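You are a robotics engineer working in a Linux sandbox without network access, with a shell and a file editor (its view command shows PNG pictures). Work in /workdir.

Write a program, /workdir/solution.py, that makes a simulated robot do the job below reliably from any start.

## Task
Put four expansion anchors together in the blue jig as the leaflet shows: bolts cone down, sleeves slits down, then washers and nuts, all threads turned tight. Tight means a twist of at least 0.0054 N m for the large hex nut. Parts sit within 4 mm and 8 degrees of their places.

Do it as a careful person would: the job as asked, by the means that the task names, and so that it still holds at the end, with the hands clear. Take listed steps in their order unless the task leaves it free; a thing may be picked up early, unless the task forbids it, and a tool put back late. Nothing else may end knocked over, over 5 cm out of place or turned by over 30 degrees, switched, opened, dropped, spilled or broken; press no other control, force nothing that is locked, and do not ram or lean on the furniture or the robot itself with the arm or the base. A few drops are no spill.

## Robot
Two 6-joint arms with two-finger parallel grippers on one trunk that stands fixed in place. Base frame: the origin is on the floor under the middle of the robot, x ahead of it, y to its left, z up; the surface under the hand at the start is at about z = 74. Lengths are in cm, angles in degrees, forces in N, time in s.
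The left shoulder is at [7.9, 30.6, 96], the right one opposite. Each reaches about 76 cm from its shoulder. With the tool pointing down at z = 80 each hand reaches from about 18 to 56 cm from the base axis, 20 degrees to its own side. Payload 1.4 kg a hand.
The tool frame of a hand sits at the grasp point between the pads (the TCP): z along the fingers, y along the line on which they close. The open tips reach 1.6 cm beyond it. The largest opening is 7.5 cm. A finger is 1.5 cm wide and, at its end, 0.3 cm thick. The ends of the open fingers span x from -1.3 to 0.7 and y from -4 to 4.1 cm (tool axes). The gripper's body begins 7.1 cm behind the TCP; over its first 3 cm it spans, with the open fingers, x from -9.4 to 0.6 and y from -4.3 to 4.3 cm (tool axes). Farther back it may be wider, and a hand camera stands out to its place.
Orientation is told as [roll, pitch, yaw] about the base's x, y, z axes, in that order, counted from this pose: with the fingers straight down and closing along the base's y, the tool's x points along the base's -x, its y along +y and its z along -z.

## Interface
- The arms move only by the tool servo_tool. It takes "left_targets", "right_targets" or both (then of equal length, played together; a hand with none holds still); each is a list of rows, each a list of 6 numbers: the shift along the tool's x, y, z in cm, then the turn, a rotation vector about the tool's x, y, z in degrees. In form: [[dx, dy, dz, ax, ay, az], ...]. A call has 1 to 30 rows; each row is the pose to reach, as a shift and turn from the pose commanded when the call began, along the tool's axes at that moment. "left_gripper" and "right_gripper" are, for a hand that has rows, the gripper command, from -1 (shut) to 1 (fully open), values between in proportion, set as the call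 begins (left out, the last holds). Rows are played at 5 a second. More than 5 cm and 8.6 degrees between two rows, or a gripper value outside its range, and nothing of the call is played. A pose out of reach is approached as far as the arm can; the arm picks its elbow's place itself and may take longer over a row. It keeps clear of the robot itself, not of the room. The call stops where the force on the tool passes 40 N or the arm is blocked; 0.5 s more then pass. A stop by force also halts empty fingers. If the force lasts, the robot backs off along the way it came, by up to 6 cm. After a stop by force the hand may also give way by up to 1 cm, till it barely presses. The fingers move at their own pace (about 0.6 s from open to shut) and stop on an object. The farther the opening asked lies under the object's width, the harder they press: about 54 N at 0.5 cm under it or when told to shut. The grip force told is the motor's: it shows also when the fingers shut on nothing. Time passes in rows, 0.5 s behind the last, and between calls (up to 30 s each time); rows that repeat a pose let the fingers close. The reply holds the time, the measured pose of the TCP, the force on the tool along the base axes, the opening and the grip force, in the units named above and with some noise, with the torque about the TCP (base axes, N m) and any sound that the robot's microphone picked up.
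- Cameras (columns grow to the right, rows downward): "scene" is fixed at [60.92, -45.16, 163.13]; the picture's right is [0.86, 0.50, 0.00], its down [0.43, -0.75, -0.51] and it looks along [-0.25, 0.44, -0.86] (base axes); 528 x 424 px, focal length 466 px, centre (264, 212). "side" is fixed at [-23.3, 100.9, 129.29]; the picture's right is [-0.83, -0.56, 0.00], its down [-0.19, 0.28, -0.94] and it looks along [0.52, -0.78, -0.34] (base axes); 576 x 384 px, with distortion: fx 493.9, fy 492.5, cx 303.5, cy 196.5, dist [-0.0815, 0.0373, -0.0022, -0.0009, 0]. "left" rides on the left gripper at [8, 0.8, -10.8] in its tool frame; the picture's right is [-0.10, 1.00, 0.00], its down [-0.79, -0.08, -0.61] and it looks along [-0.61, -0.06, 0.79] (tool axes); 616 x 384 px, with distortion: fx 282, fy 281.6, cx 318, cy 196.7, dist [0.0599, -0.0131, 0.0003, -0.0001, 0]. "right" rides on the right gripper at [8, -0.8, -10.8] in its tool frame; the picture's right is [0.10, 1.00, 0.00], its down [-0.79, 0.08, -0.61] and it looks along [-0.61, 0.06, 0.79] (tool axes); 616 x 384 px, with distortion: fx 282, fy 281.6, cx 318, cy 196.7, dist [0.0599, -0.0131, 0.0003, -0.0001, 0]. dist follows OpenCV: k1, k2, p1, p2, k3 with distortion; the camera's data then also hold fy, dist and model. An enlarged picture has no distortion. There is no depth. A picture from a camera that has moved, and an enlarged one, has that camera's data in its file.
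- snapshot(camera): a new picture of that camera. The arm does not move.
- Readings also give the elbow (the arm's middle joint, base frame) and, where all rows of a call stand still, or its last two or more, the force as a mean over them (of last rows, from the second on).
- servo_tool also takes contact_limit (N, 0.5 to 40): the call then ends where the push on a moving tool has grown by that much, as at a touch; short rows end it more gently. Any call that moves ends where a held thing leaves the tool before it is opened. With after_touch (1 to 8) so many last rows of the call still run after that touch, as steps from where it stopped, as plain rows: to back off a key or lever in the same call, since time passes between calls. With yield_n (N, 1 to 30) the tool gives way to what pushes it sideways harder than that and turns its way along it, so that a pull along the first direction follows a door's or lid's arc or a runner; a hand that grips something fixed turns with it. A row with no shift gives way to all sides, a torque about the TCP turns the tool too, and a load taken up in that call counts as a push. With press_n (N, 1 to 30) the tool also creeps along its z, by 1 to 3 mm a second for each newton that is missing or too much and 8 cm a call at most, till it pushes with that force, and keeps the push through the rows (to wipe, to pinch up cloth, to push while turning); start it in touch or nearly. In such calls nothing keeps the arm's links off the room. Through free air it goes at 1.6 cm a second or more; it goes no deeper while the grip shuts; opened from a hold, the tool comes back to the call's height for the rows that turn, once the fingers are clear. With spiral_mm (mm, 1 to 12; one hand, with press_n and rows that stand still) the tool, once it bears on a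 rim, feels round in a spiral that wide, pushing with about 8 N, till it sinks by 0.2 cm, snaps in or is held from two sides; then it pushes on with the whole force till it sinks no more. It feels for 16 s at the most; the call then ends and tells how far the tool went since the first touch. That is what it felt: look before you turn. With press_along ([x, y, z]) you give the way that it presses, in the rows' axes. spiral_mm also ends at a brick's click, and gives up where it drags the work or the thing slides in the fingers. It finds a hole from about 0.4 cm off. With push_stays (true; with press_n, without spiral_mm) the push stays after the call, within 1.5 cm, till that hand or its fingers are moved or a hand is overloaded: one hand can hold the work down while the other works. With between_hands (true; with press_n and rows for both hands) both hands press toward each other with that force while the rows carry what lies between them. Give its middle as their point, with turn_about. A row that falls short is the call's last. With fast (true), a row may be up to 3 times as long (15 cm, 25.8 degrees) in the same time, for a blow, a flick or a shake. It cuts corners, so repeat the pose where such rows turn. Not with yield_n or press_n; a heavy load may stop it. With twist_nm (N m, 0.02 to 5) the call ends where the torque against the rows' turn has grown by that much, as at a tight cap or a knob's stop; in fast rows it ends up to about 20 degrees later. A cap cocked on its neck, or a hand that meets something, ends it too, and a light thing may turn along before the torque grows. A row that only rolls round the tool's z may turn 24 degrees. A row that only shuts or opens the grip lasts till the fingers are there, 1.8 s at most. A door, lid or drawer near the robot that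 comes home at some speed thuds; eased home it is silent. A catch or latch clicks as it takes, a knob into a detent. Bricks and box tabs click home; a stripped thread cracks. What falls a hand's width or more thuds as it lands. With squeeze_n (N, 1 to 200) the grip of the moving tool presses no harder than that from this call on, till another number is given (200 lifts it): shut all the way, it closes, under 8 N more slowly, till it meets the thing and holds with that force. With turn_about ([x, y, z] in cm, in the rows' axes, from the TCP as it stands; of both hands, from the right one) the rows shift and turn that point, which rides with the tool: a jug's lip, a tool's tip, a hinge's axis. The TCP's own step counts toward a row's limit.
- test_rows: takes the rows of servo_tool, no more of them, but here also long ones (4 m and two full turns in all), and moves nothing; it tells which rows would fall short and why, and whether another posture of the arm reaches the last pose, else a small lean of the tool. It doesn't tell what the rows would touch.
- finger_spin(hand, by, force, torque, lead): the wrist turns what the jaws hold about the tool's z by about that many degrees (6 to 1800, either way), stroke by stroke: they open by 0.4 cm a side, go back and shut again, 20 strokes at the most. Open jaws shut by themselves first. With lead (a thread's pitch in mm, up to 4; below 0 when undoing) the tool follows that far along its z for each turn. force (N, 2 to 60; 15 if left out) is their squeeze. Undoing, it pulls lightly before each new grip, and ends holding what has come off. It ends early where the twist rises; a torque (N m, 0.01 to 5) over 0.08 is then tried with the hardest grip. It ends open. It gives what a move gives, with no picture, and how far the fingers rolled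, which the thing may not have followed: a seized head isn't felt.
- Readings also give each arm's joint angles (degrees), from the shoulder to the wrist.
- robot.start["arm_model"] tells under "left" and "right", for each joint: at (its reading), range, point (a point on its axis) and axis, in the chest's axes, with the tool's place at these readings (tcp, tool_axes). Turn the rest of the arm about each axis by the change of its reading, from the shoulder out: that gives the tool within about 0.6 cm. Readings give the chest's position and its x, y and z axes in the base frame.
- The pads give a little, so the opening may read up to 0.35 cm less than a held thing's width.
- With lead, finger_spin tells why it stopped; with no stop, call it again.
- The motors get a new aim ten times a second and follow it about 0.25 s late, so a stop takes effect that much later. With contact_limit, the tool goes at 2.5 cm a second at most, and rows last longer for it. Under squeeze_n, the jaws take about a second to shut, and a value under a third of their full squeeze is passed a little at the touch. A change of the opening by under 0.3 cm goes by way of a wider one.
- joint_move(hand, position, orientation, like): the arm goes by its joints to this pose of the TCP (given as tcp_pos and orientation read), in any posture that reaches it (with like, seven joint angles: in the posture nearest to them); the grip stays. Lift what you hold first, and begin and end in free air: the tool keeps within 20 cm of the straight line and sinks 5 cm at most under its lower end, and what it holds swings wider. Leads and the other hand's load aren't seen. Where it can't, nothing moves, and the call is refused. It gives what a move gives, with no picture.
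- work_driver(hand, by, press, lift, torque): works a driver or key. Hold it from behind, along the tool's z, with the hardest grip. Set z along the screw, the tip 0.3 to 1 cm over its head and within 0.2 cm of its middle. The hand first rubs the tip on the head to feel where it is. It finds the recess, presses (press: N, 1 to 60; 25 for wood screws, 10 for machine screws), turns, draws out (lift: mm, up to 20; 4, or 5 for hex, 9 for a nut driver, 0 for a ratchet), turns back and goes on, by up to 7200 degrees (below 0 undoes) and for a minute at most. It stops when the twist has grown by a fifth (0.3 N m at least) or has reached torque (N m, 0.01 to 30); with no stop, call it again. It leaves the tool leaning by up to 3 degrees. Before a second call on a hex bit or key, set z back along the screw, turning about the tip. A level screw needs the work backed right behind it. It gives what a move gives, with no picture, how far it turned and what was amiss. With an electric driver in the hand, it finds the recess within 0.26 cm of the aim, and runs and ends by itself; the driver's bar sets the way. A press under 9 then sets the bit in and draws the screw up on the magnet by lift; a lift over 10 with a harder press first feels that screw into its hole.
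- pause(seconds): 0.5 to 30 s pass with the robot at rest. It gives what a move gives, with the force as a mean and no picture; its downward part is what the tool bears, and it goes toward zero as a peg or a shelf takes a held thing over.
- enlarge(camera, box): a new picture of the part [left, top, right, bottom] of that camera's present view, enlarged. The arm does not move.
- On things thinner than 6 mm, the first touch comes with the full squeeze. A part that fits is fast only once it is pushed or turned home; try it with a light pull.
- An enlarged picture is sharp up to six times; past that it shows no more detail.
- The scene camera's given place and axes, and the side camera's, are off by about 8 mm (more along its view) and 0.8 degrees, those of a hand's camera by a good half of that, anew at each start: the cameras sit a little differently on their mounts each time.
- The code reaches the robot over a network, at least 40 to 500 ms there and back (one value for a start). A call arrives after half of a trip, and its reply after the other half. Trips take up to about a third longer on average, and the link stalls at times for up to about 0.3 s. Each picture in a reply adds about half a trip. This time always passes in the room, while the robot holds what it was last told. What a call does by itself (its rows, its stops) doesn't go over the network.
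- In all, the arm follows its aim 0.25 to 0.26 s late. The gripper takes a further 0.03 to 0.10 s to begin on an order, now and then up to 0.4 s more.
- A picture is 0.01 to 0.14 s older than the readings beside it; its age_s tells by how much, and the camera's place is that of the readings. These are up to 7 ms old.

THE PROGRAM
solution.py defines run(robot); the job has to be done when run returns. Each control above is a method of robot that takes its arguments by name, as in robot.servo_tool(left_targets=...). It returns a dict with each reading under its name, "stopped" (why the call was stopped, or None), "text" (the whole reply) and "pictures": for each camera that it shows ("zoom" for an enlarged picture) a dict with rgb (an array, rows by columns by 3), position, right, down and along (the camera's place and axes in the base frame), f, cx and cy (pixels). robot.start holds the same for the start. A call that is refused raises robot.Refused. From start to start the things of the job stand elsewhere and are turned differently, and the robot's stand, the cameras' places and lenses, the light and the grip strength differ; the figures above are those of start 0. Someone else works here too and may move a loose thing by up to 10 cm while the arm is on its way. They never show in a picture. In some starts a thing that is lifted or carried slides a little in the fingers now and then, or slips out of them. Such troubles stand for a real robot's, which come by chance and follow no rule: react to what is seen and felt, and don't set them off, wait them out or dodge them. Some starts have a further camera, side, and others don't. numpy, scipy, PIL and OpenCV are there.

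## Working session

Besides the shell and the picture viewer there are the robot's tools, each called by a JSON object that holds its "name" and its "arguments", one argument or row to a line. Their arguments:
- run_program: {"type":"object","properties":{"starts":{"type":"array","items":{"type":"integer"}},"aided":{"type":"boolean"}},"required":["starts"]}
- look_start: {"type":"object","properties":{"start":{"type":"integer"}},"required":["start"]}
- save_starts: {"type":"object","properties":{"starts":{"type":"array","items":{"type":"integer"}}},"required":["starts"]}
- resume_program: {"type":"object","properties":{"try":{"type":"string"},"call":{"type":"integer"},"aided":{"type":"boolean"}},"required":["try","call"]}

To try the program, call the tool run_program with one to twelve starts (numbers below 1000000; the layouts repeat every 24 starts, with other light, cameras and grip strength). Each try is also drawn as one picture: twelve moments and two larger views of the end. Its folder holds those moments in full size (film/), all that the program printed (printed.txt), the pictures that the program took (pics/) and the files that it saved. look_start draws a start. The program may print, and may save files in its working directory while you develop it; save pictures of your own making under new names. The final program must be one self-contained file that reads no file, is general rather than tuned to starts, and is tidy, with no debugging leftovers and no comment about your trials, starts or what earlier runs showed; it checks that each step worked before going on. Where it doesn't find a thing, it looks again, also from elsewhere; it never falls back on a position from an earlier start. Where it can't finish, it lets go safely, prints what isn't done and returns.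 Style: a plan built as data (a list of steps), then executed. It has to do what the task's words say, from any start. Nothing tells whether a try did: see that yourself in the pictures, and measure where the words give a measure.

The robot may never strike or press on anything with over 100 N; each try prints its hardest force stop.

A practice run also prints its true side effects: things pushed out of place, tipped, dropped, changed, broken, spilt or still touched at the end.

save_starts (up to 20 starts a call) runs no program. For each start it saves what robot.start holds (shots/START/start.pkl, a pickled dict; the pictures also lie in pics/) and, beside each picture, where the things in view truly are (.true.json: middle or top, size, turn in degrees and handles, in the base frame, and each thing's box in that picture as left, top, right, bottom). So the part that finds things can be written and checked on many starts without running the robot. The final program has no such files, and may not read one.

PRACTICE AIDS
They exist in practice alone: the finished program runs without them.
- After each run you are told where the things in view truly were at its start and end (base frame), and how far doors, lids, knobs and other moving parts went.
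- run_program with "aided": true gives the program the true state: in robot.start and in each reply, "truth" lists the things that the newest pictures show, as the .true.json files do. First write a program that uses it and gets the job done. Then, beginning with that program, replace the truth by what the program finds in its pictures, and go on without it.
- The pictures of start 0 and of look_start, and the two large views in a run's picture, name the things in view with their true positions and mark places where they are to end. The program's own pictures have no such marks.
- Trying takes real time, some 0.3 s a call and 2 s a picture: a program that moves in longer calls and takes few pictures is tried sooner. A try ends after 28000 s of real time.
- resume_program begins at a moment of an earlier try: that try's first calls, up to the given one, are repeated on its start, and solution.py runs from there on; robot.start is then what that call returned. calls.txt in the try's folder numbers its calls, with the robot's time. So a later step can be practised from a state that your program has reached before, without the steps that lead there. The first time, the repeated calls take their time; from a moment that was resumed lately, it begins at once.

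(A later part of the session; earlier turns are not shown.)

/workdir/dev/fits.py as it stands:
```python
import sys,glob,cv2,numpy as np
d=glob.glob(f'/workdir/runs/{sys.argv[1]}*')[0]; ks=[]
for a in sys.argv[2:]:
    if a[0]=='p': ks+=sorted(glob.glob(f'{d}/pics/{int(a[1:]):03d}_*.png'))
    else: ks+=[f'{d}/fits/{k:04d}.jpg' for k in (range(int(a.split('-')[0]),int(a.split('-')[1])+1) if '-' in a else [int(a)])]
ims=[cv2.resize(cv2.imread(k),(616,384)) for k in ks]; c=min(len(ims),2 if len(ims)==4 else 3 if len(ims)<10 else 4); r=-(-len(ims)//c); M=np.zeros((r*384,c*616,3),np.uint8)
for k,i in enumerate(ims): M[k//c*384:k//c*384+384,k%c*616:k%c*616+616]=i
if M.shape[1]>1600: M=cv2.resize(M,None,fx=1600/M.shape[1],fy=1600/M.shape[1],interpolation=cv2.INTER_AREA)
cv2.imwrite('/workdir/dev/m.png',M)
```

{"name": "run_program", "arguments": {
  "starts": [33,34]
}}

```text
start 33: the program ran to its end; ended at 1817 s after 693 calls; force stops 0; side effects: none; picture: runs/026_start33/film.png
truly, at the start (base frame, cm): blue anchor jig middle [34.5, 12.2, 75.7], turned 180.0 degrees; large cone bolt middle [39.2, 46.4, 76.0], turned 6.0 degrees; long slit sleeve middle [51.8, -1.1, 77.7], turned -90.0 degrees; large washer middle [45.8, -1.1, 75.4], turned -90.0 degrees; large cone bolt middle [43.8, 46.9, 76.0], turned -174.0 degrees; long slit sleeve middle [51.8, -5.7, 77.7], turned -70.0 degrees; large washer middle [45.8, -5.7, 75.4], turned -90.0 degrees; large cone bolt middle [48.0, 47.4, 76.0], turned 6.0 degrees; long slit sleeve middle [51.8, -10.3, 77.7], turned -50.0 degrees; large washer middle [45.8, -10.3, 75.4], turned -90.0 degrees; large cone bolt middle [52.4, 47.8, 76.0], turned 6.0 degrees; long slit sleeve middle [51.8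, -14.9, 77.7], turned -30.0 degrees; large washer middle [45.8, -14.9, 75.4], turned -90.0 degrees; large hex nut middle [36.0, 32.8, 74.5], turned 40.0 degrees; large hex nut middle [52.6, 15.4, 74.5], turned -174.0 degrees; large hex nut middle [30.9, -13.2, 74.5], turned -13.0 degrees
truly, at the end (base frame, cm): blue anchor jig middle [33.8, 12.1, 75.7], turned 178.0 degrees; large cone bolt middle [43.8, 11.7, 79.3], turned 156.0 degrees; long slit sleeve middle [23.9, 12.4, 79.2], turned -80.0 degrees; large washer middle [24.0, 12.4, 82.7], turned 162.0 degrees; large cone bolt middle [37.1, 11.9, 79.3], turned 158.0 degrees; long slit sleeve middle [30.5, 12.2, 79.3], turned -75.0 degrees; large washer middle [30.5, 12.3, 82.7], turned 144.0 degrees; large cone bolt middle [30.5, 12.2, 79.3], turned 115.0 degrees; long slit sleeve middle [37.1, 11.9, 79.3], turned 38.0 degrees; large washer middle [37.1, 11.9, 82.7], turned -122.0 degrees; large cone bolt middle [23.9, 12.4, 79.3], turned 126.0 degrees; long slit sleeve middle [43.8, 11.7, 79.3], turned 56.0 degrees; large washer middle [43.8, 11.7, 82.7], turned -140.0 degrees; large hex nut middle [23.9, 12.4, 83.4], turned -111.0 degrees; large hex nut middle [30.5, 12.2, 83.4], turned 121.0 degrees; large hex nut middle [43.8, 11.7, 83.4], turned 41.0 degrees
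All four anchors are together and tight.
calls 693 sim 1817 real 3404 cpu 192

start 34: the program ran to its end; ended at 1378 s after 669 calls; force stops 0; side effects: none; picture: runs/026_start34/film.png
truly, at the start (base frame, cm): blue anchor jig middle [39.7, 11.4, 75.7], turned -168.0 degrees; large cone bolt middle [39.9, 47.4, 76.0], turned 2.0 degrees; long slit sleeve middle [51.8, -1.1, 77.7], turned -90.0 degrees; large washer middle [45.8, -1.1, 75.4], turned -90.0 degrees; large cone bolt middle [44.4, 47.6, 76.0], turned -178.0 degrees; long slit sleeve middle [51.8, -5.7, 77.7], turned -70.0 degrees; large washer middle [45.8, -5.7, 75.4], turned -90.0 degrees; large cone bolt middle [48.7, 47.7, 76.0], turned 2.0 degrees; long slit sleeve middle [51.8, -10.3, 77.7], turned -50.0 degrees; large washer middle [45.8, -10.3, 75.4], turned -90.0 degrees; large cone bolt middle [53.1, 47.9, 76.0], turned 2.0 degrees; long slit sleeve middle [51.8, -14.9, 77.7], turned -30.0 degrees; large washer middle [45.8, -14.9, 75.4], turned -90.0 degrees; large hex nut middle [26.7, -19.6, 74.5], turned 0.0 degrees; large hex nut middle [60.4, -14.5, 74.5], turned -85.0 degrees; large hex nut middle [31.9, 1.2, 74.5], turned 81.0 degrees
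truly, at the end (base frame, cm): blue anchor jig middle [26.2, -2.1, 75.7], turned 91.0 degrees; large cone bolt middle [26.4, -12.1, 79.3], turned 9.0 degrees; long slit sleeve middle [26.0, 7.8, 79.3], turned 3.0 degrees; large washer middle [26.0, 7.7, 82.7], turned -75.0 degrees; large cone bolt middle [26.2, -5.5, 79.3], turned 59.0 degrees; long slit sleeve middle [26.2, 1.1, 79.3], turned -96.0 degrees; large washer middle [26.2, 1.2, 82.7], turned 140.0 degrees; large cone bolt middle [26.1, 1.1, 79.3], turned 96.0 degrees; long slit sleeve middle [26.3, -5.5, 79.3], turned -105.0 degrees; large washer middle [26.3, -5.4, 82.7], turned 126.0 degrees; large cone bolt middle [26.0, 7.8, 79.3], turned -121.0 degrees; long slit sleeve middle [26.4, -12.0, 79.3], turned -161.0 degrees; large washer middle [26.4, -12.0, 82.7], turned 80.0 degrees; large hex nut middle [26.4, -12.1, 83.4], turned -106.0 degrees; large hex nut middle [26.2, -5.5, 83.4], turned -97.0 degrees; large hex nut middle [31.9, 1.2, 74.5], turned 81.0 degrees
fit sleeve 3: the jig was not seen where it had been
fit sleeve 3: the jig was not seen where it had been
fit nut 3: the nut was gone when the hand came near
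fit nut 3: the nut was gone when the hand came near
fit nut 3: the nut was gone when the hand came near
fit nut 3: the nut was gone when the hand came near
fit nut 3: the nut was gone when the hand came near
fit nut 3: the nut was gone when the hand came near
fit nut 3: the nut was gone when the hand came near
fit nut 3: the nut was gone when the hand came near
Not done: fit nut 3, tighten 3, return jig, inspect
calls 669 sim 1378 real 2655 cpu 243
```

```bash
cd /workdir; grep ===== runs/026_start34/log.txt; grep -n "not seen\|was gone" runs/026_start34/log.txt | head; sed -n '/step 20/,$p' runs/026_start34/log.txt | cut -c1-200 | head -70
```

```text
   0     0s ===== step 0 ('survey',) real 0 cpu 1
  60   136s ===== step 1 ('fetch_jig',) real 214 cpu 41
  92   210s ===== step 2 ('fit', 'bolt', 0) real 321 cpu 55
 115   255s ===== step 3 ('fit', 'bolt', 1) real 385 cpu 60
 136   292s ===== step 4 ('fit', 'bolt', 2) real 439 cpu 64
 157   326s ===== step 5 ('fit', 'bolt', 3) real 494 cpu 68
 178   360s ===== step 6 ('fit', 'sleeve', 0) real 554 cpu 72
 202   399s ===== step 7 ('fit', 'sleeve', 1) real 623 cpu 77
 225   432s ===== step 8 ('fit', 'sleeve', 2) real 683 cpu 82
 248   467s ===== step 9 ('fit', 'sleeve', 3) real 748 cpu 86
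 306   559s ===== step 10 ('fit', 'washer', 0) real 932 cpu 100
 328   592s ===== step 11 ('fit', 'washer', 1) real 987 cpu 107
 359   636s ===== step 12 ('fit', 'washer', 2) real 1070 cpu 116
 381   669s ===== step 13 ('fit', 'washer', 3) real 1132 cpu 123
 404   708s ===== step 14 ('fit', 'nut', 0) real 1200 cpu 131
 429   754s ===== step 15 ('tighten', 0) real 1290 cpu 138
 471   885s ===== step 16 ('fit', 'nut', 1) real 1595 cpu 145
 513   953s ===== step 17 ('tighten', 1) real 1739 cpu 155
 555  1084s ===== step 18 ('fit', 'nut', 2) real 2053 cpu 162
 579  1127s ===== step 19 ('tighten', 2) real 2141 cpu 171
 621  1258s ===== step 20 ('fit', 'nut', 3) real 2448 cpu 177
 668  1372s ===== step 99 ('withdraw',) real 2647 cpu 243
404: 271   502s PRINT fit sleeve 3: the jig was not seen where it had been
411: 275   514s PRINT fit sleeve 3: the jig was not seen where it had been
949: 626  1271s PRINT fit nut 3: the nut was gone when the hand came near
960: 632  1284s PRINT fit nut 3: the nut was gone when the hand came near
971: 638  1299s PRINT fit nut 3: the nut was gone when the hand came near
982: 644  1312s PRINT fit nut 3: the nut was gone when the hand came near
993: 650  1327s PRINT fit nut 3: the nut was gone when the hand came near
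1004: 656  1341s PRINT fit nut 3: the nut was gone when the hand came near
1015: 662  1355s PRINT fit nut 3: the nut was gone when the hand came near
1027: 668  1372s PRINT fit nut 3: the nut was gone when the hand came near
 621  1258s ===== step 20 ('fit', 'nut', 3) real 2448 cpu 177
 621  1258s pick nut@[31.02  1.2  74.5 ] 3
 621  1258s  choose -> grasp(right [30.7   1.25 75.8 ]h-9l-0 gap 3.5 cost 0.1)
 621  1258s  fly right [30.7   1.25 80.6 ]h-9l-0 3.50
 623  1265s  fit#219 best_fit<examine 0.85 n138 at [31.07  0.97 74.05] yaw 21 tilt 0.0 s0.49
 623  1265s  choose -> grasp(right [30.75  1.02 75.85]h-9l-0 gap 3.5 cost 0.1)
 624  1270s  . line<descend 4 to [30.75  1.02 78.65] off [0.04 0.2  0.04] 0.7deg F [-0.8  0.4  0.1] g3.51  
 625  1271s  . line<descend 3 to [30.75  1.02 77.55] off [0.05 0.1  0.02] 0.7deg F [ 0.   0.1 -0.2] g3.51  
 626  1271s  fit#220 best_fit<examine 0.25 n138 at [31.49  0.64 74.06] yaw 26 tilt 0.0 s0.13
 626  1271s  fit#221 best_fit<examine 0.19 n138 at [30.64  0.64 74.81] yaw 11 tilt 42.0 s0.20
 626  1271s PRINT fit nut 3: the nut was gone when the hand came near
 627  1274s grip 4.5 -> 4.49 at [30.75  1.02 77.37] lag [-0.04 -0.18 -0.04]
 627  1274s pick nut@[31.07  0.97 74.55] 3
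 627  1274s  choose -> grasp(right [30.75  1.02 75.85]h-9l-0 gap 3.5 cost 0.1)
 627  1274s  fly right [30.75  1.02 80.65]h-9l-0 3.50
 629  1279s  fit#222 best_fit<examine 0.79 n138 at [30.97  1.   74.04] yaw 21 tilt 0.1 s0.51
 629  1279s  choose -> grasp(right [30.65  1.05 75.84]h-9l-0 gap 3.5 cost 0.1)
 630  1283s  . line<descend 4 to [30.65  1.05 78.64] off [0.   0.21 0.12] 0.8deg F [0.  0.4 0. ] g3.51  
 631  1284s  . line<descend 3 to [30.65  1.05 77.54] off [-0.09  0.03  0.06] 0.8deg F [-0.8 -0.9  0.2] g3.51  
 632  1284s  fit#223 best_fit<examine 0.17 n133 at [30.25  0.26 74.02] yaw 15 tilt 0.0 s0.12
 632  1284s  fit#224 best_fit<examine 0.36 n135 at [29.94  0.05 74.74] yaw -6 tilt 43.2 s0.23
 632  1284s PRINT fit nut 3: the nut was gone when the hand came near
 633  1288s grip 4.5 -> 4.50 at [30.53  1.02 77.49] lag [ 0.05 -0.16 -0.1 ]
 633  1288s pick nut@[30.97  1.   74.54] 3
 633  1288s  choose -> grasp(right [30.65  1.05 75.84]h-9l-0 gap 3.5 cost 0.1)
 633  1288s  fly right [30.65  1.05 80.64]h-9l-0 3.50
 635  1294s  fit#225 best_fit<examine 0.76 n138 at [31.01  1.   74.03] yaw 21 tilt 0.1 s0.49
 635  1294s  choose -> grasp(right [30.69  1.06 75.83]h-9l-0 gap 3.5 cost 0.1)
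 636  1297s  . line<descend 4 to [30.69  1.06 78.63] off [-0.02  0.18  0.15] 1.0deg F [-0.7 -0.2 -0.3] g3.48  
 637  1299s  . line<descend 3 to [30.69  1.06 77.53] off [-0.01  0.1   0.05] 0.9deg F [ 0.5 -0.1 -1. ] g3.48  
 638  1299s  fit#226 best_fit<examine 0.22 n138 at [31.53  0.61 74.05] yaw 26 tilt 0.0 s0.12
 638  1299s  fit#227 best_fit<examine 0.26 n138 at [30.57  0.71 74.82] yaw 14 tilt 42.8 s0.19
 638  1299s PRINT fit nut 3: the nut was gone when the hand came near
 639  1302s grip 4.5 -> 4.52 at [30.68  1.18 77.58] lag [ 0.02 -0.17 -0.11]
 639  1302s pick nut@[31.01  1.   74.53] 3
 639  1302s  choose -> grasp(right [30.69  1.06 75.83]h-9l-0 gap 3.5 cost 0.1)
 639  1302s  fly right [30.69  1.06 80.63]h-9l-0 3.50
 641  1307s  fit#228 best_fit<examine 0.78 n138 at [30.99  1.02 74.05] yaw 21 tilt 0.1 s0.53
 641  1307s  choose -> grasp(right [30.67  1.07 75.85]h-9l-0 gap 3.5 cost 0.1)
 642  1311s  . line<descend 4 to [30.67  1.07 78.65] off [-0.1   0.2   0.06] 0.8deg F [-0.7 -0.8  0.6] g3.52  
 643  1312s  . line<descend 3 to [30.67  1.07 77.55] off [0.01 0.03 0.06] 0.9deg F [0.8 1.  0.6] g3.52  
 644  1312s  fit#229 best_fit<examine 0.17 n138 at [30.94  1.16 74.03] yaw 20 tilt 0.0 s0.12
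 644  1312s  fit#230 best_fit<examine 0.23 n138 at [30.81  0.88 74.73] yaw 11 tilt 43.9 s0.20
 644  1312s PRINT fit nut 3: the nut was gone when the hand came near
 645  1315s grip 4.5 -> 4.47 at [30.67  1.   77.44] lag [ 0.06 -0.15 -0.06]
 645  1315s pick nut@[30.99  1.02 74.55] 3
 645  1315s  choose -> grasp(right [30.67  1.07 75.85]h-9l-0 gap 3.5 cost 0.1)
 645  1315s  fly right [30.67  1.07 80.65]h-9l-0 3.50
 647  1321s  fit#231 best_fit<examine 0.80 n138 at [30.97  1.02 74.05] yaw 21 tilt 0.1 s0.52
 647  1321s  choose -> grasp(right [30.65  1.07 75.85]h-9l-0 gap 3.5 cost 0.1)
 648  1326s  . line<descend 4 to [30.65  1.07 78.65] off [0.15 0.21 0.  ] 0.8deg F [-0.4 -0.5  1.1] g3.50  
 649  1327s  . line<descend 3 to [30.65  1.07 77.55] off [0.07 0.15 0.15] 0.9deg F [-0.1 -0.4 -0.1] g3.50  
 650  1327s  fit#232 best_fit<examine 0.20 n138 at [30.9   1.05 74.08] yaw 18 tilt 0.0 s0.15
 650  1327s  fit#233 best_fit<examine 0.30 n131 at [30.57  0.26 74.79] yaw 44 tilt 40.3 s0.20
 650  1327s PRINT fit nut 3: the nut was gone when the hand came near
 651  1330s grip 4.5 -> 4.48 at [30.76  1.16 77.64] lag [-0.11 -0.22 -0.09]
 651  1330s pick nut@[30.97  1.02 74.55] 3
 651  1330s  choose -> grasp(right [30.65  1.07 75.85]h-9l-0 gap 3.5 cost 0.1)
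 651  1330s  fly right [30.65  1.07 80.65]h-9l-0 3.50
 653  1336s  fit#234 best_fit<examine 0.83 n138 at [31.01  0.97 74.06] yaw 21 tilt 0.1 s0.50
 653  1336s  choose -> grasp(right [30.69  1.02 75.86]h-9l-0 gap 3.5 cost 0.1)
 654  1340s  . line<descend 4 to [30.69  1.02 78.66] off [0.13 0.17 0.13] 1.0deg F [ 0.5  0.9 -0.2] g3.50  
 655  1341s  . line<descend 3 to [30.69  1.02 77.56] off [-0.04  0.11  0.07] 1.0deg F [0.2 0.1 0.6] g3.50  
 656  1341s  fit#235 best_fit<examine 0.22 n138 at [31.54  0.76 74.05] yaw 24 tilt 0.0 s0.13
 656  1341s  fit#236 best_fit<examine 0.35 n129 at [30.33  0.04 74.74] yaw 45 tilt 42.9 s0.20
 656  1341s PRINT fit nut 3: the nut was gone when the hand came near
 657  1344s grip 4.5 -> 4.52 at [30.63  1.02 77.51] lag [-0.04 -0.18 -0.11]
 657  1344s pick nut@[31.01  0.97 74.56] 3
 657  1344s  choose -> grasp(right [30.69  1.02 75.86]h-9l-0 gap 3.5 cost 0.1)
 657  1344s  fly right [30.69  1.02 80.66]h-9l-0 3.50
```

View /workdir/runs/026_start34/film.png

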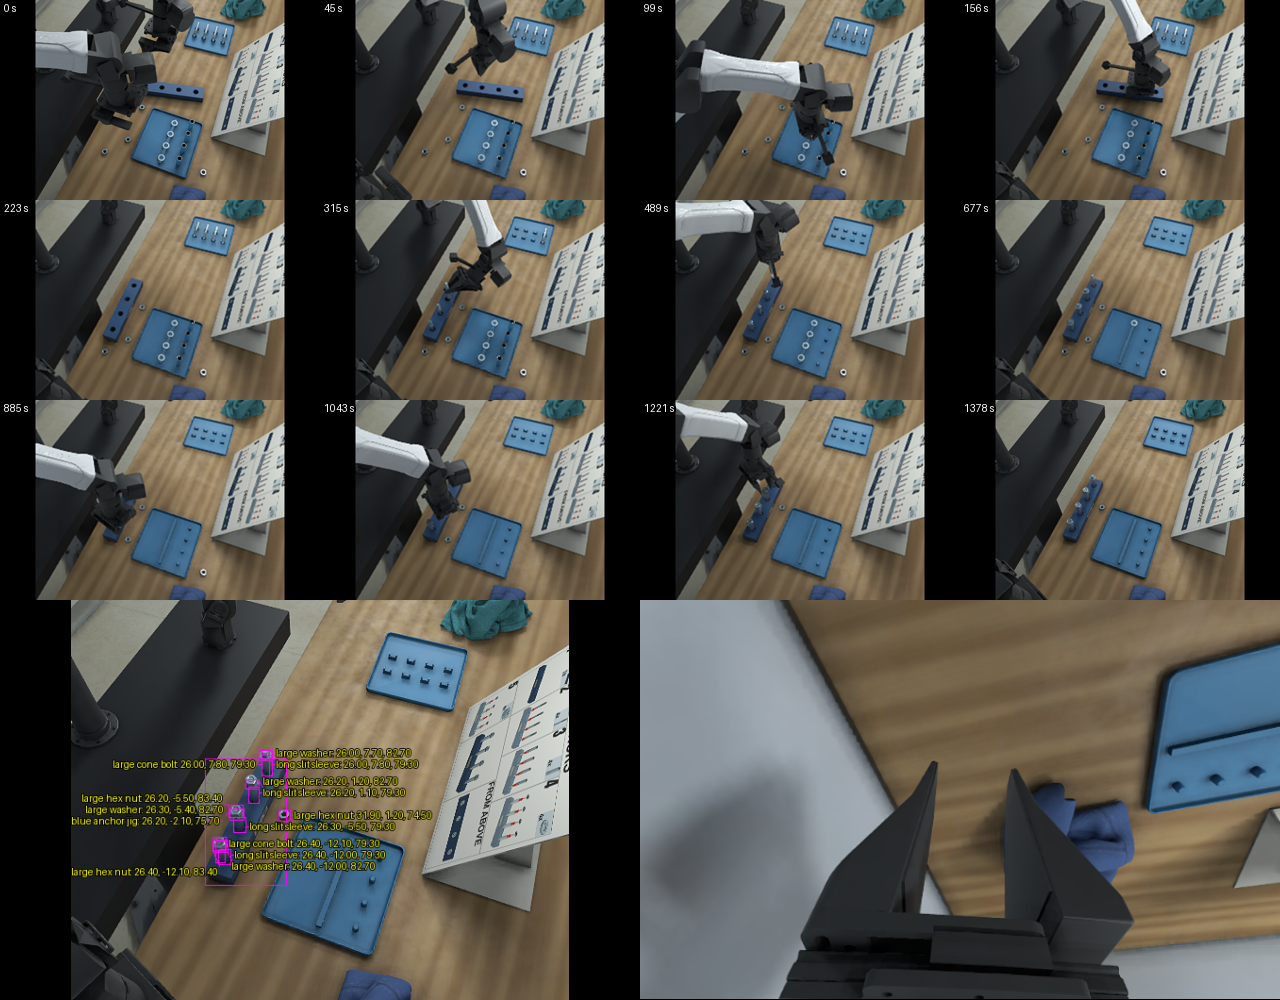

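```bash
cd /workdir; sed -n '385,440p' runs/026_start34/log.txt | cut -c1-180; python3 dev/fits.py 026_start34 219 220 221 $(sed -n '395,412p' runs/026_start34/log.txt | grep -o 'fit#[0-9]*' | cut -c5- | tr '\n' ' ')
```

```text
 258   484s put right 3
 258   484s  fly right [25.32  7.48 91.96]h121l30 None
 260   488s  fit#94 refit<see 1.00 n18 at [25.22 -1.87 77.39] yaw 91 tilt 0.1 s0.19
 261   488s  fit#95 held_fit<feel 0.97 n95 at [25.03  7.96 86.02] yaw 90 tilt 1.2 s0.49
 261   488s  felt True shift [-0.12  0.01 -0.15] turn [ 0.11  0.92 -0.06] at [2.36 0.01 5.53]
 262   488s  fit#96 bolt_end<aim 0.95 n55 at [24.98  7.93 74.8 ] yaw 91 tilt 0.0 s0.51
 262   488s  aim -> ([25.41  7.24 89.76]h120l31, [25.22 -1.87 77.4 ]h-89l-0)
 263   491s  . line<descend 3 to [25.41  7.24 90.96] off [-0.13 -0.17 -0.11] 0.6deg F [0.7 0.3 0.5] g1.52  
 264   492s  . line<descend 2 to [25.41  7.24 90.46] off [0.04 0.03 0.18] 0.3deg F [-0.6  0.5 -0.4] g1.52  
 265   493s  . line<descend 2 to [25.41  7.24 90.06] off [0.01 0.01 0.03] 0.3deg F [ 0.1  0.3 -0.5] g1.52  
 266   494s  . line<lower 5 to [25.41  7.24 88.66] off [0.44 0.94 1.21] 2.5deg F [0.6 1.1 0.5] g1.52  
 266   494s  lower -> -0.11
 266   494s  slide_on -> False
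 267   496s  . line<put 5 to [25.41  7.24 91.26] off [-0.11  0.07 -0.37] 0.5deg F [-0.3  0.3 -0.2] g1.52  
 267   496s  fly right [25.42  7.34 91.76]h120l31 None
 269   498s  fit#97 refit<see 1.00 n14 at [25.2  -1.92 77.4 ] yaw 91 tilt 0.0 s0.19
 269   498s  find_again right jig@[25.22 -1.87 77.4 ]
 269   498s   fly right [ 19.81  -9.79 100.83]h56l8 None
 271   502s   fit#98 refit<see 0.64 n125 at [18.12 -0.08 77.52] yaw 89 tilt 0.3 s0.36
 271   502s PRINT fit sleeve 3: the jig was not seen where it had been
 271   502s put right 3
 271   502s  fly right [19.02  9.64 91.76]h165l31 None
 273   508s  fit#99 refit<see 0.03 n33 at [18.37  0.11 77.4 ] yaw 86 tilt 0.0 s0.13
 273   508s  find_again right jig@[18.12 -0.08 77.4 ]
 273   508s   fly right [ 14.52  -8.96 100.83]h68l8 None
 275   514s   fit#100 refit<see 0.93 n134 at [25.57 -2.34 77.18] yaw 91 tilt 0.1 s0.34
 275   514s PRINT fit sleeve 3: the jig was not seen where it had been
 275   514s set_down right
 275   514s  fly right [ 34.2  -24.66  82.96]h11l31 None
 277   519s  fit#101 held_fit<feel 0.91 n94 at [ 34.66 -24.44  77.17] yaw -20 tilt 0.4 s0.46
 277   519s  felt True shift [ 0.03  0.02 -0.02] turn [-0.14  0.28  0.08] at [2.39 0.03 5.52]
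 278   520s  . line<set_down 4 to [ 34.22 -24.67  80.77] off [-0.23 -0.07  0.07] 0.4deg F [-0.6  0.3  0.2] g1.52  
 279   522s  . line<set_down 4 to [ 34.22 -24.67  79.72] off [-0.03 -0.08  0.12] 0.2deg F [-0.6  0.6  0.3] g1.52  
 280   523s  . line<relax 2 to [ 34.19 -24.75  79.84] off [ 0.01 -0.05  0.01] 0.1deg F [-0.4  0.3  0.1] g1.52  
 280   523s  release right
 281   524s   grip 3.0 -> 3.00 at [ 34.19 -24.78  79.85] lag [0. 0. 0.]
 282   526s   . line<release 5 to [ 34.19 -24.78  84.61] off [-0.05 -0.11 -0.04] 0.2deg F [ 0.  -0.7 -0.5] g3.00  
 283   526s  fit#102 best_fit<examine 0.77 n125 at [ 34.91 -24.65  73.89] yaw -20 tilt 0.2 s0.51
 283   526s pick sleeve@[ 34.91 -24.65  77.19] 3
 283   526s  choose -> grasp(right [ 34.27 -24.82  80.11]h15l30 gap 3.2 cost 0.2)
 283   526s  fly right [ 34.27 -24.82  86.11]h15l30 3.20
 285   530s  fit#103 best_fit<examine 0.80 n123 at [ 34.98 -24.56  73.82] yaw -20 tilt 0.1 s0.54
 285   530s  choose -> grasp(right [ 34.34 -24.73  80.05]h15l30 gap 3.2 cost 0.2)
 286   533s  . line<descend 4 to [ 34.34 -24.73  84.05] off [0.05 0.04 0.16] 0.4deg F [ 0.3  0.6 -1. ] g3.20  
 287   534s  . line<descend 3 to [ 34.34 -24.73  82.95] off [ 0.09 -0.01  0.12] 0.3deg F [-0.2 -0.6 -0.2] g3.20  
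 288   534s  fit#104 best_fit<examine 0.87 n127 at [ 34.95 -24.58  73.84] yaw -20 tilt 0.2 s0.56
 289   536s  . line<descend 2 to [ 34.31 -24.75  82.36] off [0.04 0.02 0.03] 0.4deg F [ 1.2  0.8 -0.8] g3.20  
 290   537s  . line<descend 4 to [ 34.31 -24.75  80.51] off [-0.16 -0.06 -0.05] 0.3deg F [0.2 0.1 0.5] g3.20  
 291   538s  . line<descend 2 to [ 34.31 -24.75  80.06] off [-0.07  0.02 -0.08] 0.2deg F [-0.1  0.   0.4] g3.20  
 292   540s  grip 0.0 -> 1.49 at [ 34.24 -24.73  79.97] lag [ 0.01  0.   -0.1 ]
 293   541s  . line<pick 4 to [ 34.31 -24.75  83.06] off [-0.14  0.03 -0.29] 0.5deg F [ 0.7  0.7 -0.9] g1.49  
 293   541s put right 3
 293   541s  fly right [25.85  6.96 91.94]h125l30 None
 295   547s  fit#105 refit<see 1.00 n23 at [25.44 -2.   77.51] yaw 92 tilt 0.4 s0.20
 296   547s  fit#106 held_fit<feel 0.98 n93 at [25.56  7.49 85.97] yaw 90 tilt 1.1 s0.49
 296   547s  felt True shift [-0.02  0.01 -0.07] turn [ 0.11  0.76 -0.07] at [2.42 0.01 5.61]
```

View /workdir/dev/m.png

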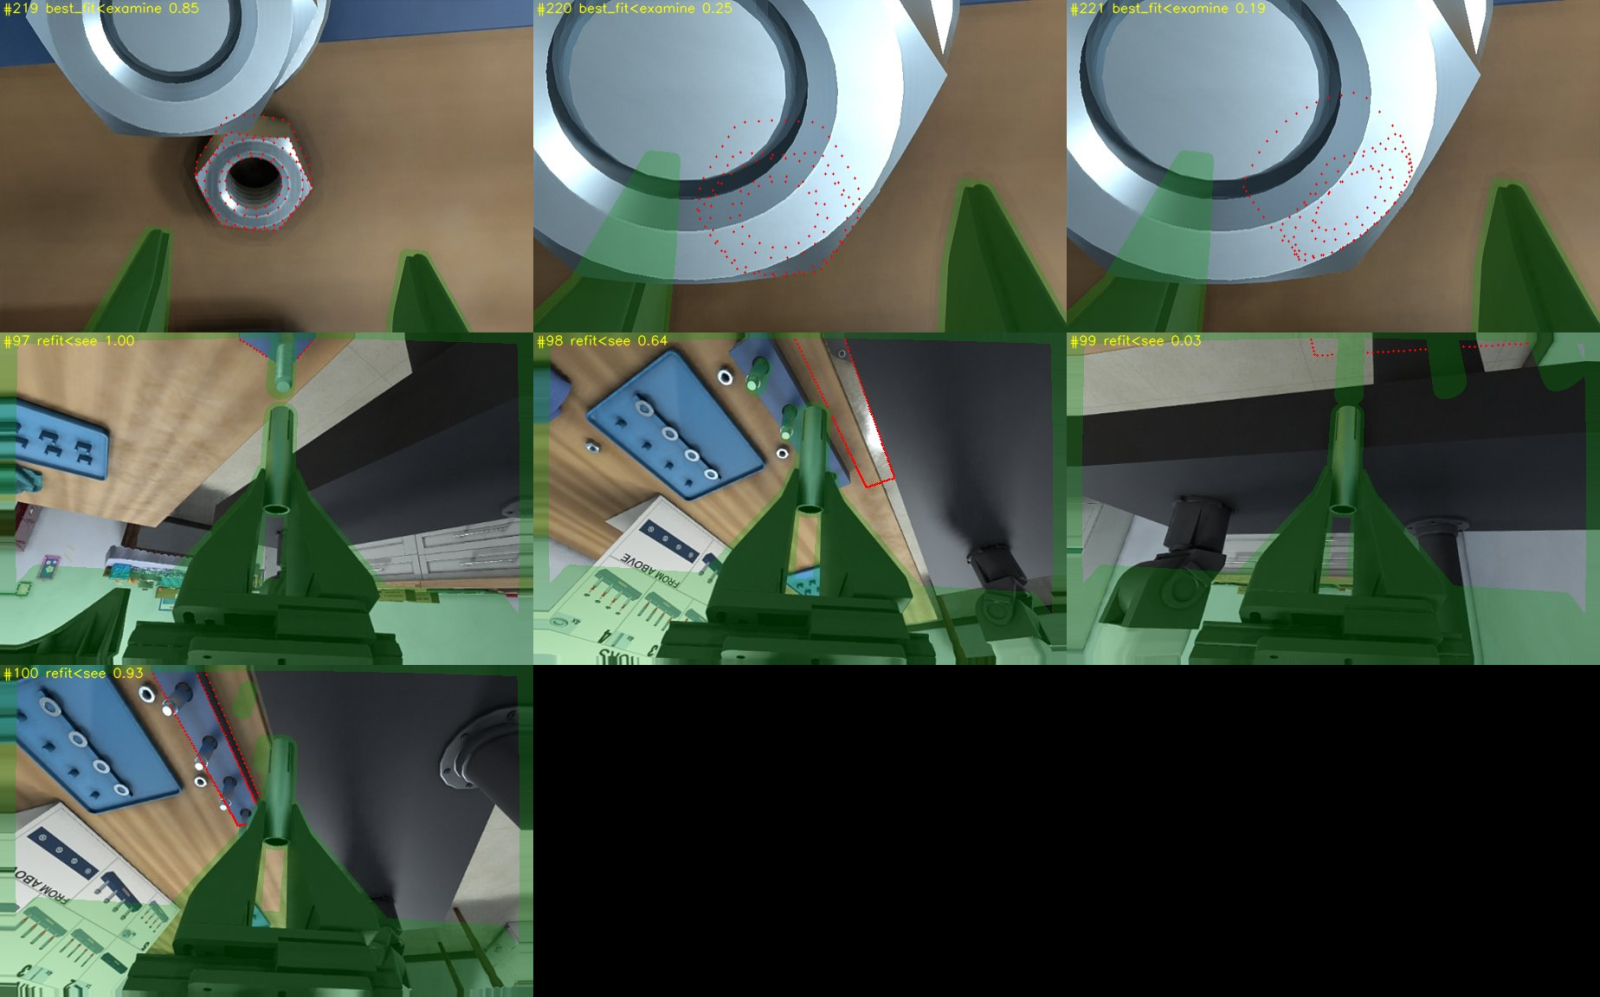

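```bash
cd /workdir; cat dev/lib.py; for r in 026_start33 026_start34 022_start28; do echo $r; grep -c . runs/$r/log.txt; grep "slide_on\|start_thread\|wrench\|seated" runs/$r/log.txt | grep -- '->' | awk '{print $3,$5}' | tr '\n' ';'; echo; grep 'refit<see' runs/$r/log.txt | awk '{print $5,$6}' | tr '\n' ';'; echo; done
```

```text
import glob as _g
for _f in sorted(_g.glob('/workdir/dev/src/[a-x]_*.py')): exec(compile(open(_f).read(),_f,'exec'))
class FakeRobot:
    def __init__(s,n=0): s.start=pickle.load(open(f'/workdir/shots/{n}/start.pkl','rb'))
def unkeep(d):
    v=View.__new__(View); v.__dict__.update(d['view']); v.image=cv2.GaussianBlur(v.rgb.astype(np.float32),(0,0),.8); h,w=v.rgb.shape[:2]; v.hidden=np.unpackbits(d['hidden'])[:h*w].reshape(h,w).copy(); return v
def draw(v,shape=None,T=None,im=None,col=(255,255,0)):
    im=v.rgb.copy() if im is None else im
    if shape is not None:
        for p in outline(v,shape,T)[1]: cv2.circle(im,tuple(np.round(p).astype(int)),0 if v.focal[0]<400 else 1,col,-1)
    return im
def sheet(ims,cols=3,tags=None,name='/workdir/dev/m.png',maxw=1900):
    h=max(i.shape[0] for i in ims); w=max(i.shape[1] for i in ims); rows=-(-len(ims)//cols); M=np.zeros((rows*h,cols*w,3),np.uint8)
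    for k,i in enumerate(ims):
        i=np.ascontiguousarray(i).copy()
        if tags: cv2.putText(i,str(tags[k]),(3,14),0,.5,(255,255,0),1,cv2.LINE_AA)
        M[k//cols*h:k//cols*h+i.shape[0],k%cols*w:k%cols*w+i.shape[1]]=i
    if M.shape[1]>maxw: M=cv2.resize(M,None,fx=maxw/M.shape[1],fy=maxw/M.shape[1],interpolation=cv2.INTER_AREA)
    cv2.imwrite(name,M[...,::-1])
def unwrap(v,T,z0,z1,w=1.5,s=100,grid=.2):
    e=apply(inv(T),v.eye); t=unit(np.array([-e[1],e[0],0]))
    r,z=np.meshgrid(np.arange(-w*s,w*s+1)/s,np.arange(z1*s,z0*s,-1)/s)
    im=v.sample(v.project(apply(T,r[...,None]*t+z[...,None]*Z)),v.rgb.astype(np.float32)).clip(0,255).astype(np.uint8)
    for zz in np.arange(np.ceil(z0*2)/2,z1,.5):
        y=int(round((z1-zz)*s)); cv2.putText(im,f'{zz:.1f}',(0,y+4),0,.35,(255,255,0))
        for rr in np.arange(-int(w/grid),int(w/grid)+1)*grid: cv2.circle(im,(int(round((rr+w)*s)),y),1 if abs(rr)<.01 else 0,(255,0,0),-1)
    return im
def load(n): return pickle.load(open(_g.glob(f'/workdir/runs/{n:03d}_*/dev.pkl')[0],'rb'))
def over(v,shape,T,half=1.6,size=500):
    pts,P,_=outline(v,shape,T); c=(P.min(0)+P.max(0))/2; h=max(half*v.scale(T[:3,3]),(P.max(0)-P.min(0)).max()*.55); k=size/(2*h)
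    M=np.array([[k,0,size/2-k*c[0]],[0,k,size/2-k*c[1]]]); im=cv2.warpAffine(v.rgb,M,(size,size),flags=cv2.INTER_CUBIC)
    for p in (P-c)*k+size/2: cv2.circle(im,tuple(np.round(p).astype(int)),1,(255,0,0),-1)
    return im
def misfit(v,shape,T):
    pts,P,N=outline(v,shape,T); o,s=nearest_edges(v,P,N,4); return np.mean(np.where(s>2,np.minimum(abs(o),2),2))
def tune(make,p0,items,spread,step=.02):
    p=np.array(p0,float); Ts=[T for v,T in items]
    def cost(p):
        sh=make(*p); fs=[Fit(v,sh,T,spread,(2,2)) for (v,_),T in zip(items,Ts)]
        return np.mean([misfit(v,sh,f.pose) for (v,_),f in zip(items,fs)]),[f.pose for f in fs]
    c,Ts=cost(p)
    for st in(step,step,step/2,step/2,step/4):
        for k in range(len(p)):
            for d in(st,-st):
                while True:
                    q=p.copy(); q[k]+=d; c2,T2=cost(q)
                    if c2<c-1e-3: p,c,Ts=q,c2,T2
                    else: break
    return p,c,Ts
import json
def job_of(run,k):
    return revive(None,run,k)
def view_of(run,call,job,gap,side=None):
    f=pic_of(run,call); d=json.load(open(f)); d['rgb']=cv2.imread(f[:-4]+'png')[...,::-1].copy()
    v=View(d); arm=job.left if (side or f.split('_')[-1][:-5])=='left' else job.right
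    v.joints=arm.solve(v.told@inv(MOUNTS[arm.side])); arm.locate(v)
    for hull in gripper_hulls(gap): v.hide(apply(v.tool,hull),0.06 if 'zoom' in f else 0.15)
    return v

@functools.lru_cache(None)
def _pics(run):
    calls=[int(l.split()[0]) for l in open(f'/workdir/runs/{run}/calls.txt') if 'snapshot' in l or 'enlarge' in l]
    fs=sorted(_g.glob(f'/workdir/runs/{run}/pics/*.json'),key=lambda f:int(f.split('/')[-1].split('_')[0]))
    return dict(zip(calls[::-1],fs[::-1]))
def pic_of(run,call): return _pics(run)[call]
026_start33
1046
slide_on True;seated True;slide_on True;seated True;slide_on True;seated True;slide_on True;seated True;slide_on True;seated True;slide_on True;seated True;slide_on True;seated True;slide_on True;seated True;slide_on True;seated True;slide_on True;seated True;slide_on False;slide_on True;seated True;slide_on True;seated True;start_thread True;wrench True;start_thread True;wrench True;start_thread True;wrench True;start_thread True;wrench True;
0.86 n259;0.77 n206;0.96 n294;0.91 n288;0.93 n269;1.00 n122;0.86 n125;1.00 n134;1.00 n25;1.00 n75;0.79 n80;0.00 n0;0.92 n145;0.00 n0;0.87 n113;0.97 n99;1.00 n112;1.00 n110;0.95 n118;0.92 n106;0.97 n120;0.96 n145;0.97 n117;0.75 n269;0.79 n269;0.97 n180;0.96 n179;0.88 n208;0.92 n242;0.85 n240;0.84 n234;0.89 n292;0.98 n46;1.00 n59;1.00 n97;1.00 n101;0.96 n143;0.99 n102;1.00 n71;0.98 n43;0.93 n107;0.92 n76;0.96 n67;0.94 n65;1.00 n52;0.96 n150;0.98 n94;0.97 n144;1.00 n65;0.99 n133;0.98 n153;0.92 n145;0.99 n138;1.00 n98;1.00 n98;1.00 n45;1.00 n73;0.91 n97;0.94 n158;
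026_start34
1031
slide_on True;seated True;slide_on True;seated True;slide_on True;seated True;slide_on True;seated True;slide_on True;seated True;slide_on True;seated True;slide_on True;seated True;slide_on False;slide_on True;seated True;slide_on True;seated True;slide_on False;slide_on True;seated True;slide_on True;seated True;slide_on True;seated True;start_thread True;wrench True;start_thread True;wrench True;start_thread True;wrench True;
0.92 n275;0.80 n149;0.97 n294;0.87 n275;0.89 n273;1.00 n115;0.86 n137;1.00 n136;0.93 n41;1.00 n72;0.84 n85;0.00 n0;0.92 n145;0.00 n0;0.92 n147;0.96 n111;1.00 n116;0.99 n116;0.96 n112;0.91 n96;0.96 n115;0.95 n137;0.97 n112;0.89 n271;0.86 n270;0.96 n179;0.95 n180;0.80 n206;0.92 n261;0.79 n224;0.86 n222;0.84 n293;1.00 n46;0.99 n71;0.98 n108;1.00 n117;1.00 n111;0.99 n99;1.00 n71;1.00 n18;1.00 n14;0.64 n125;0.03 n33;0.93 n134;1.00 n23;0.99 n90;1.00 n73;1.00 n73;1.00 n59;0.86 n115;0.99 n150;1.00 n88;0.99 n135;0.98 n57;0.98 n111;0.96 n68;
022_start28
1046
slide_on True;seated True;slide_on True;seated True;slide_on True;seated True;slide_on True;seated True;slide_on True;seated True;slide_on True;seated True;slide_on True;seated True;slide_on True;seated True;slide_on True;seated True;slide_on True;seated True;slide_on False;slide_on False;slide_on False;slide_on True;seated True;slide_on True;seated True;start_thread True;start_thread True;start_thread True;start_thread True;
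0.88 n130;0.88 n294;0.97 n278;0.84 n294;0.88 n294;1.00 n107;0.84 n83;1.00 n148;0.00 n0;1.00 n66;0.92 n37;0.00 n0;0.93 n155;0.00 n0;0.96 n71;1.00 n111;1.00 n111;1.00 n116;0.96 n118;0.94 n104;0.95 n117;0.92 n141;0.98 n122;0.82 n269;0.83 n261;0.96 n180;0.96 n182;0.87 n209;0.91 n252;0.79 n239;0.86 n247;0.84 n292;1.00 n36;1.00 n73;1.00 n86;0.99 n106;0.99 n143;1.00 n103;0.99 n71;1.00 n41;0.98 n93;0.95 n78;1.00 n61;1.00 n59;1.00 n59;1.00 n59;0.99 n93;1.00 n50;0.99 n150;0.99 n82;0.99 n152;1.00 n63;0.99 n112;0.92 n91;0.97 n153;0.97 n144;1.00 n100;1.00 n100;
```

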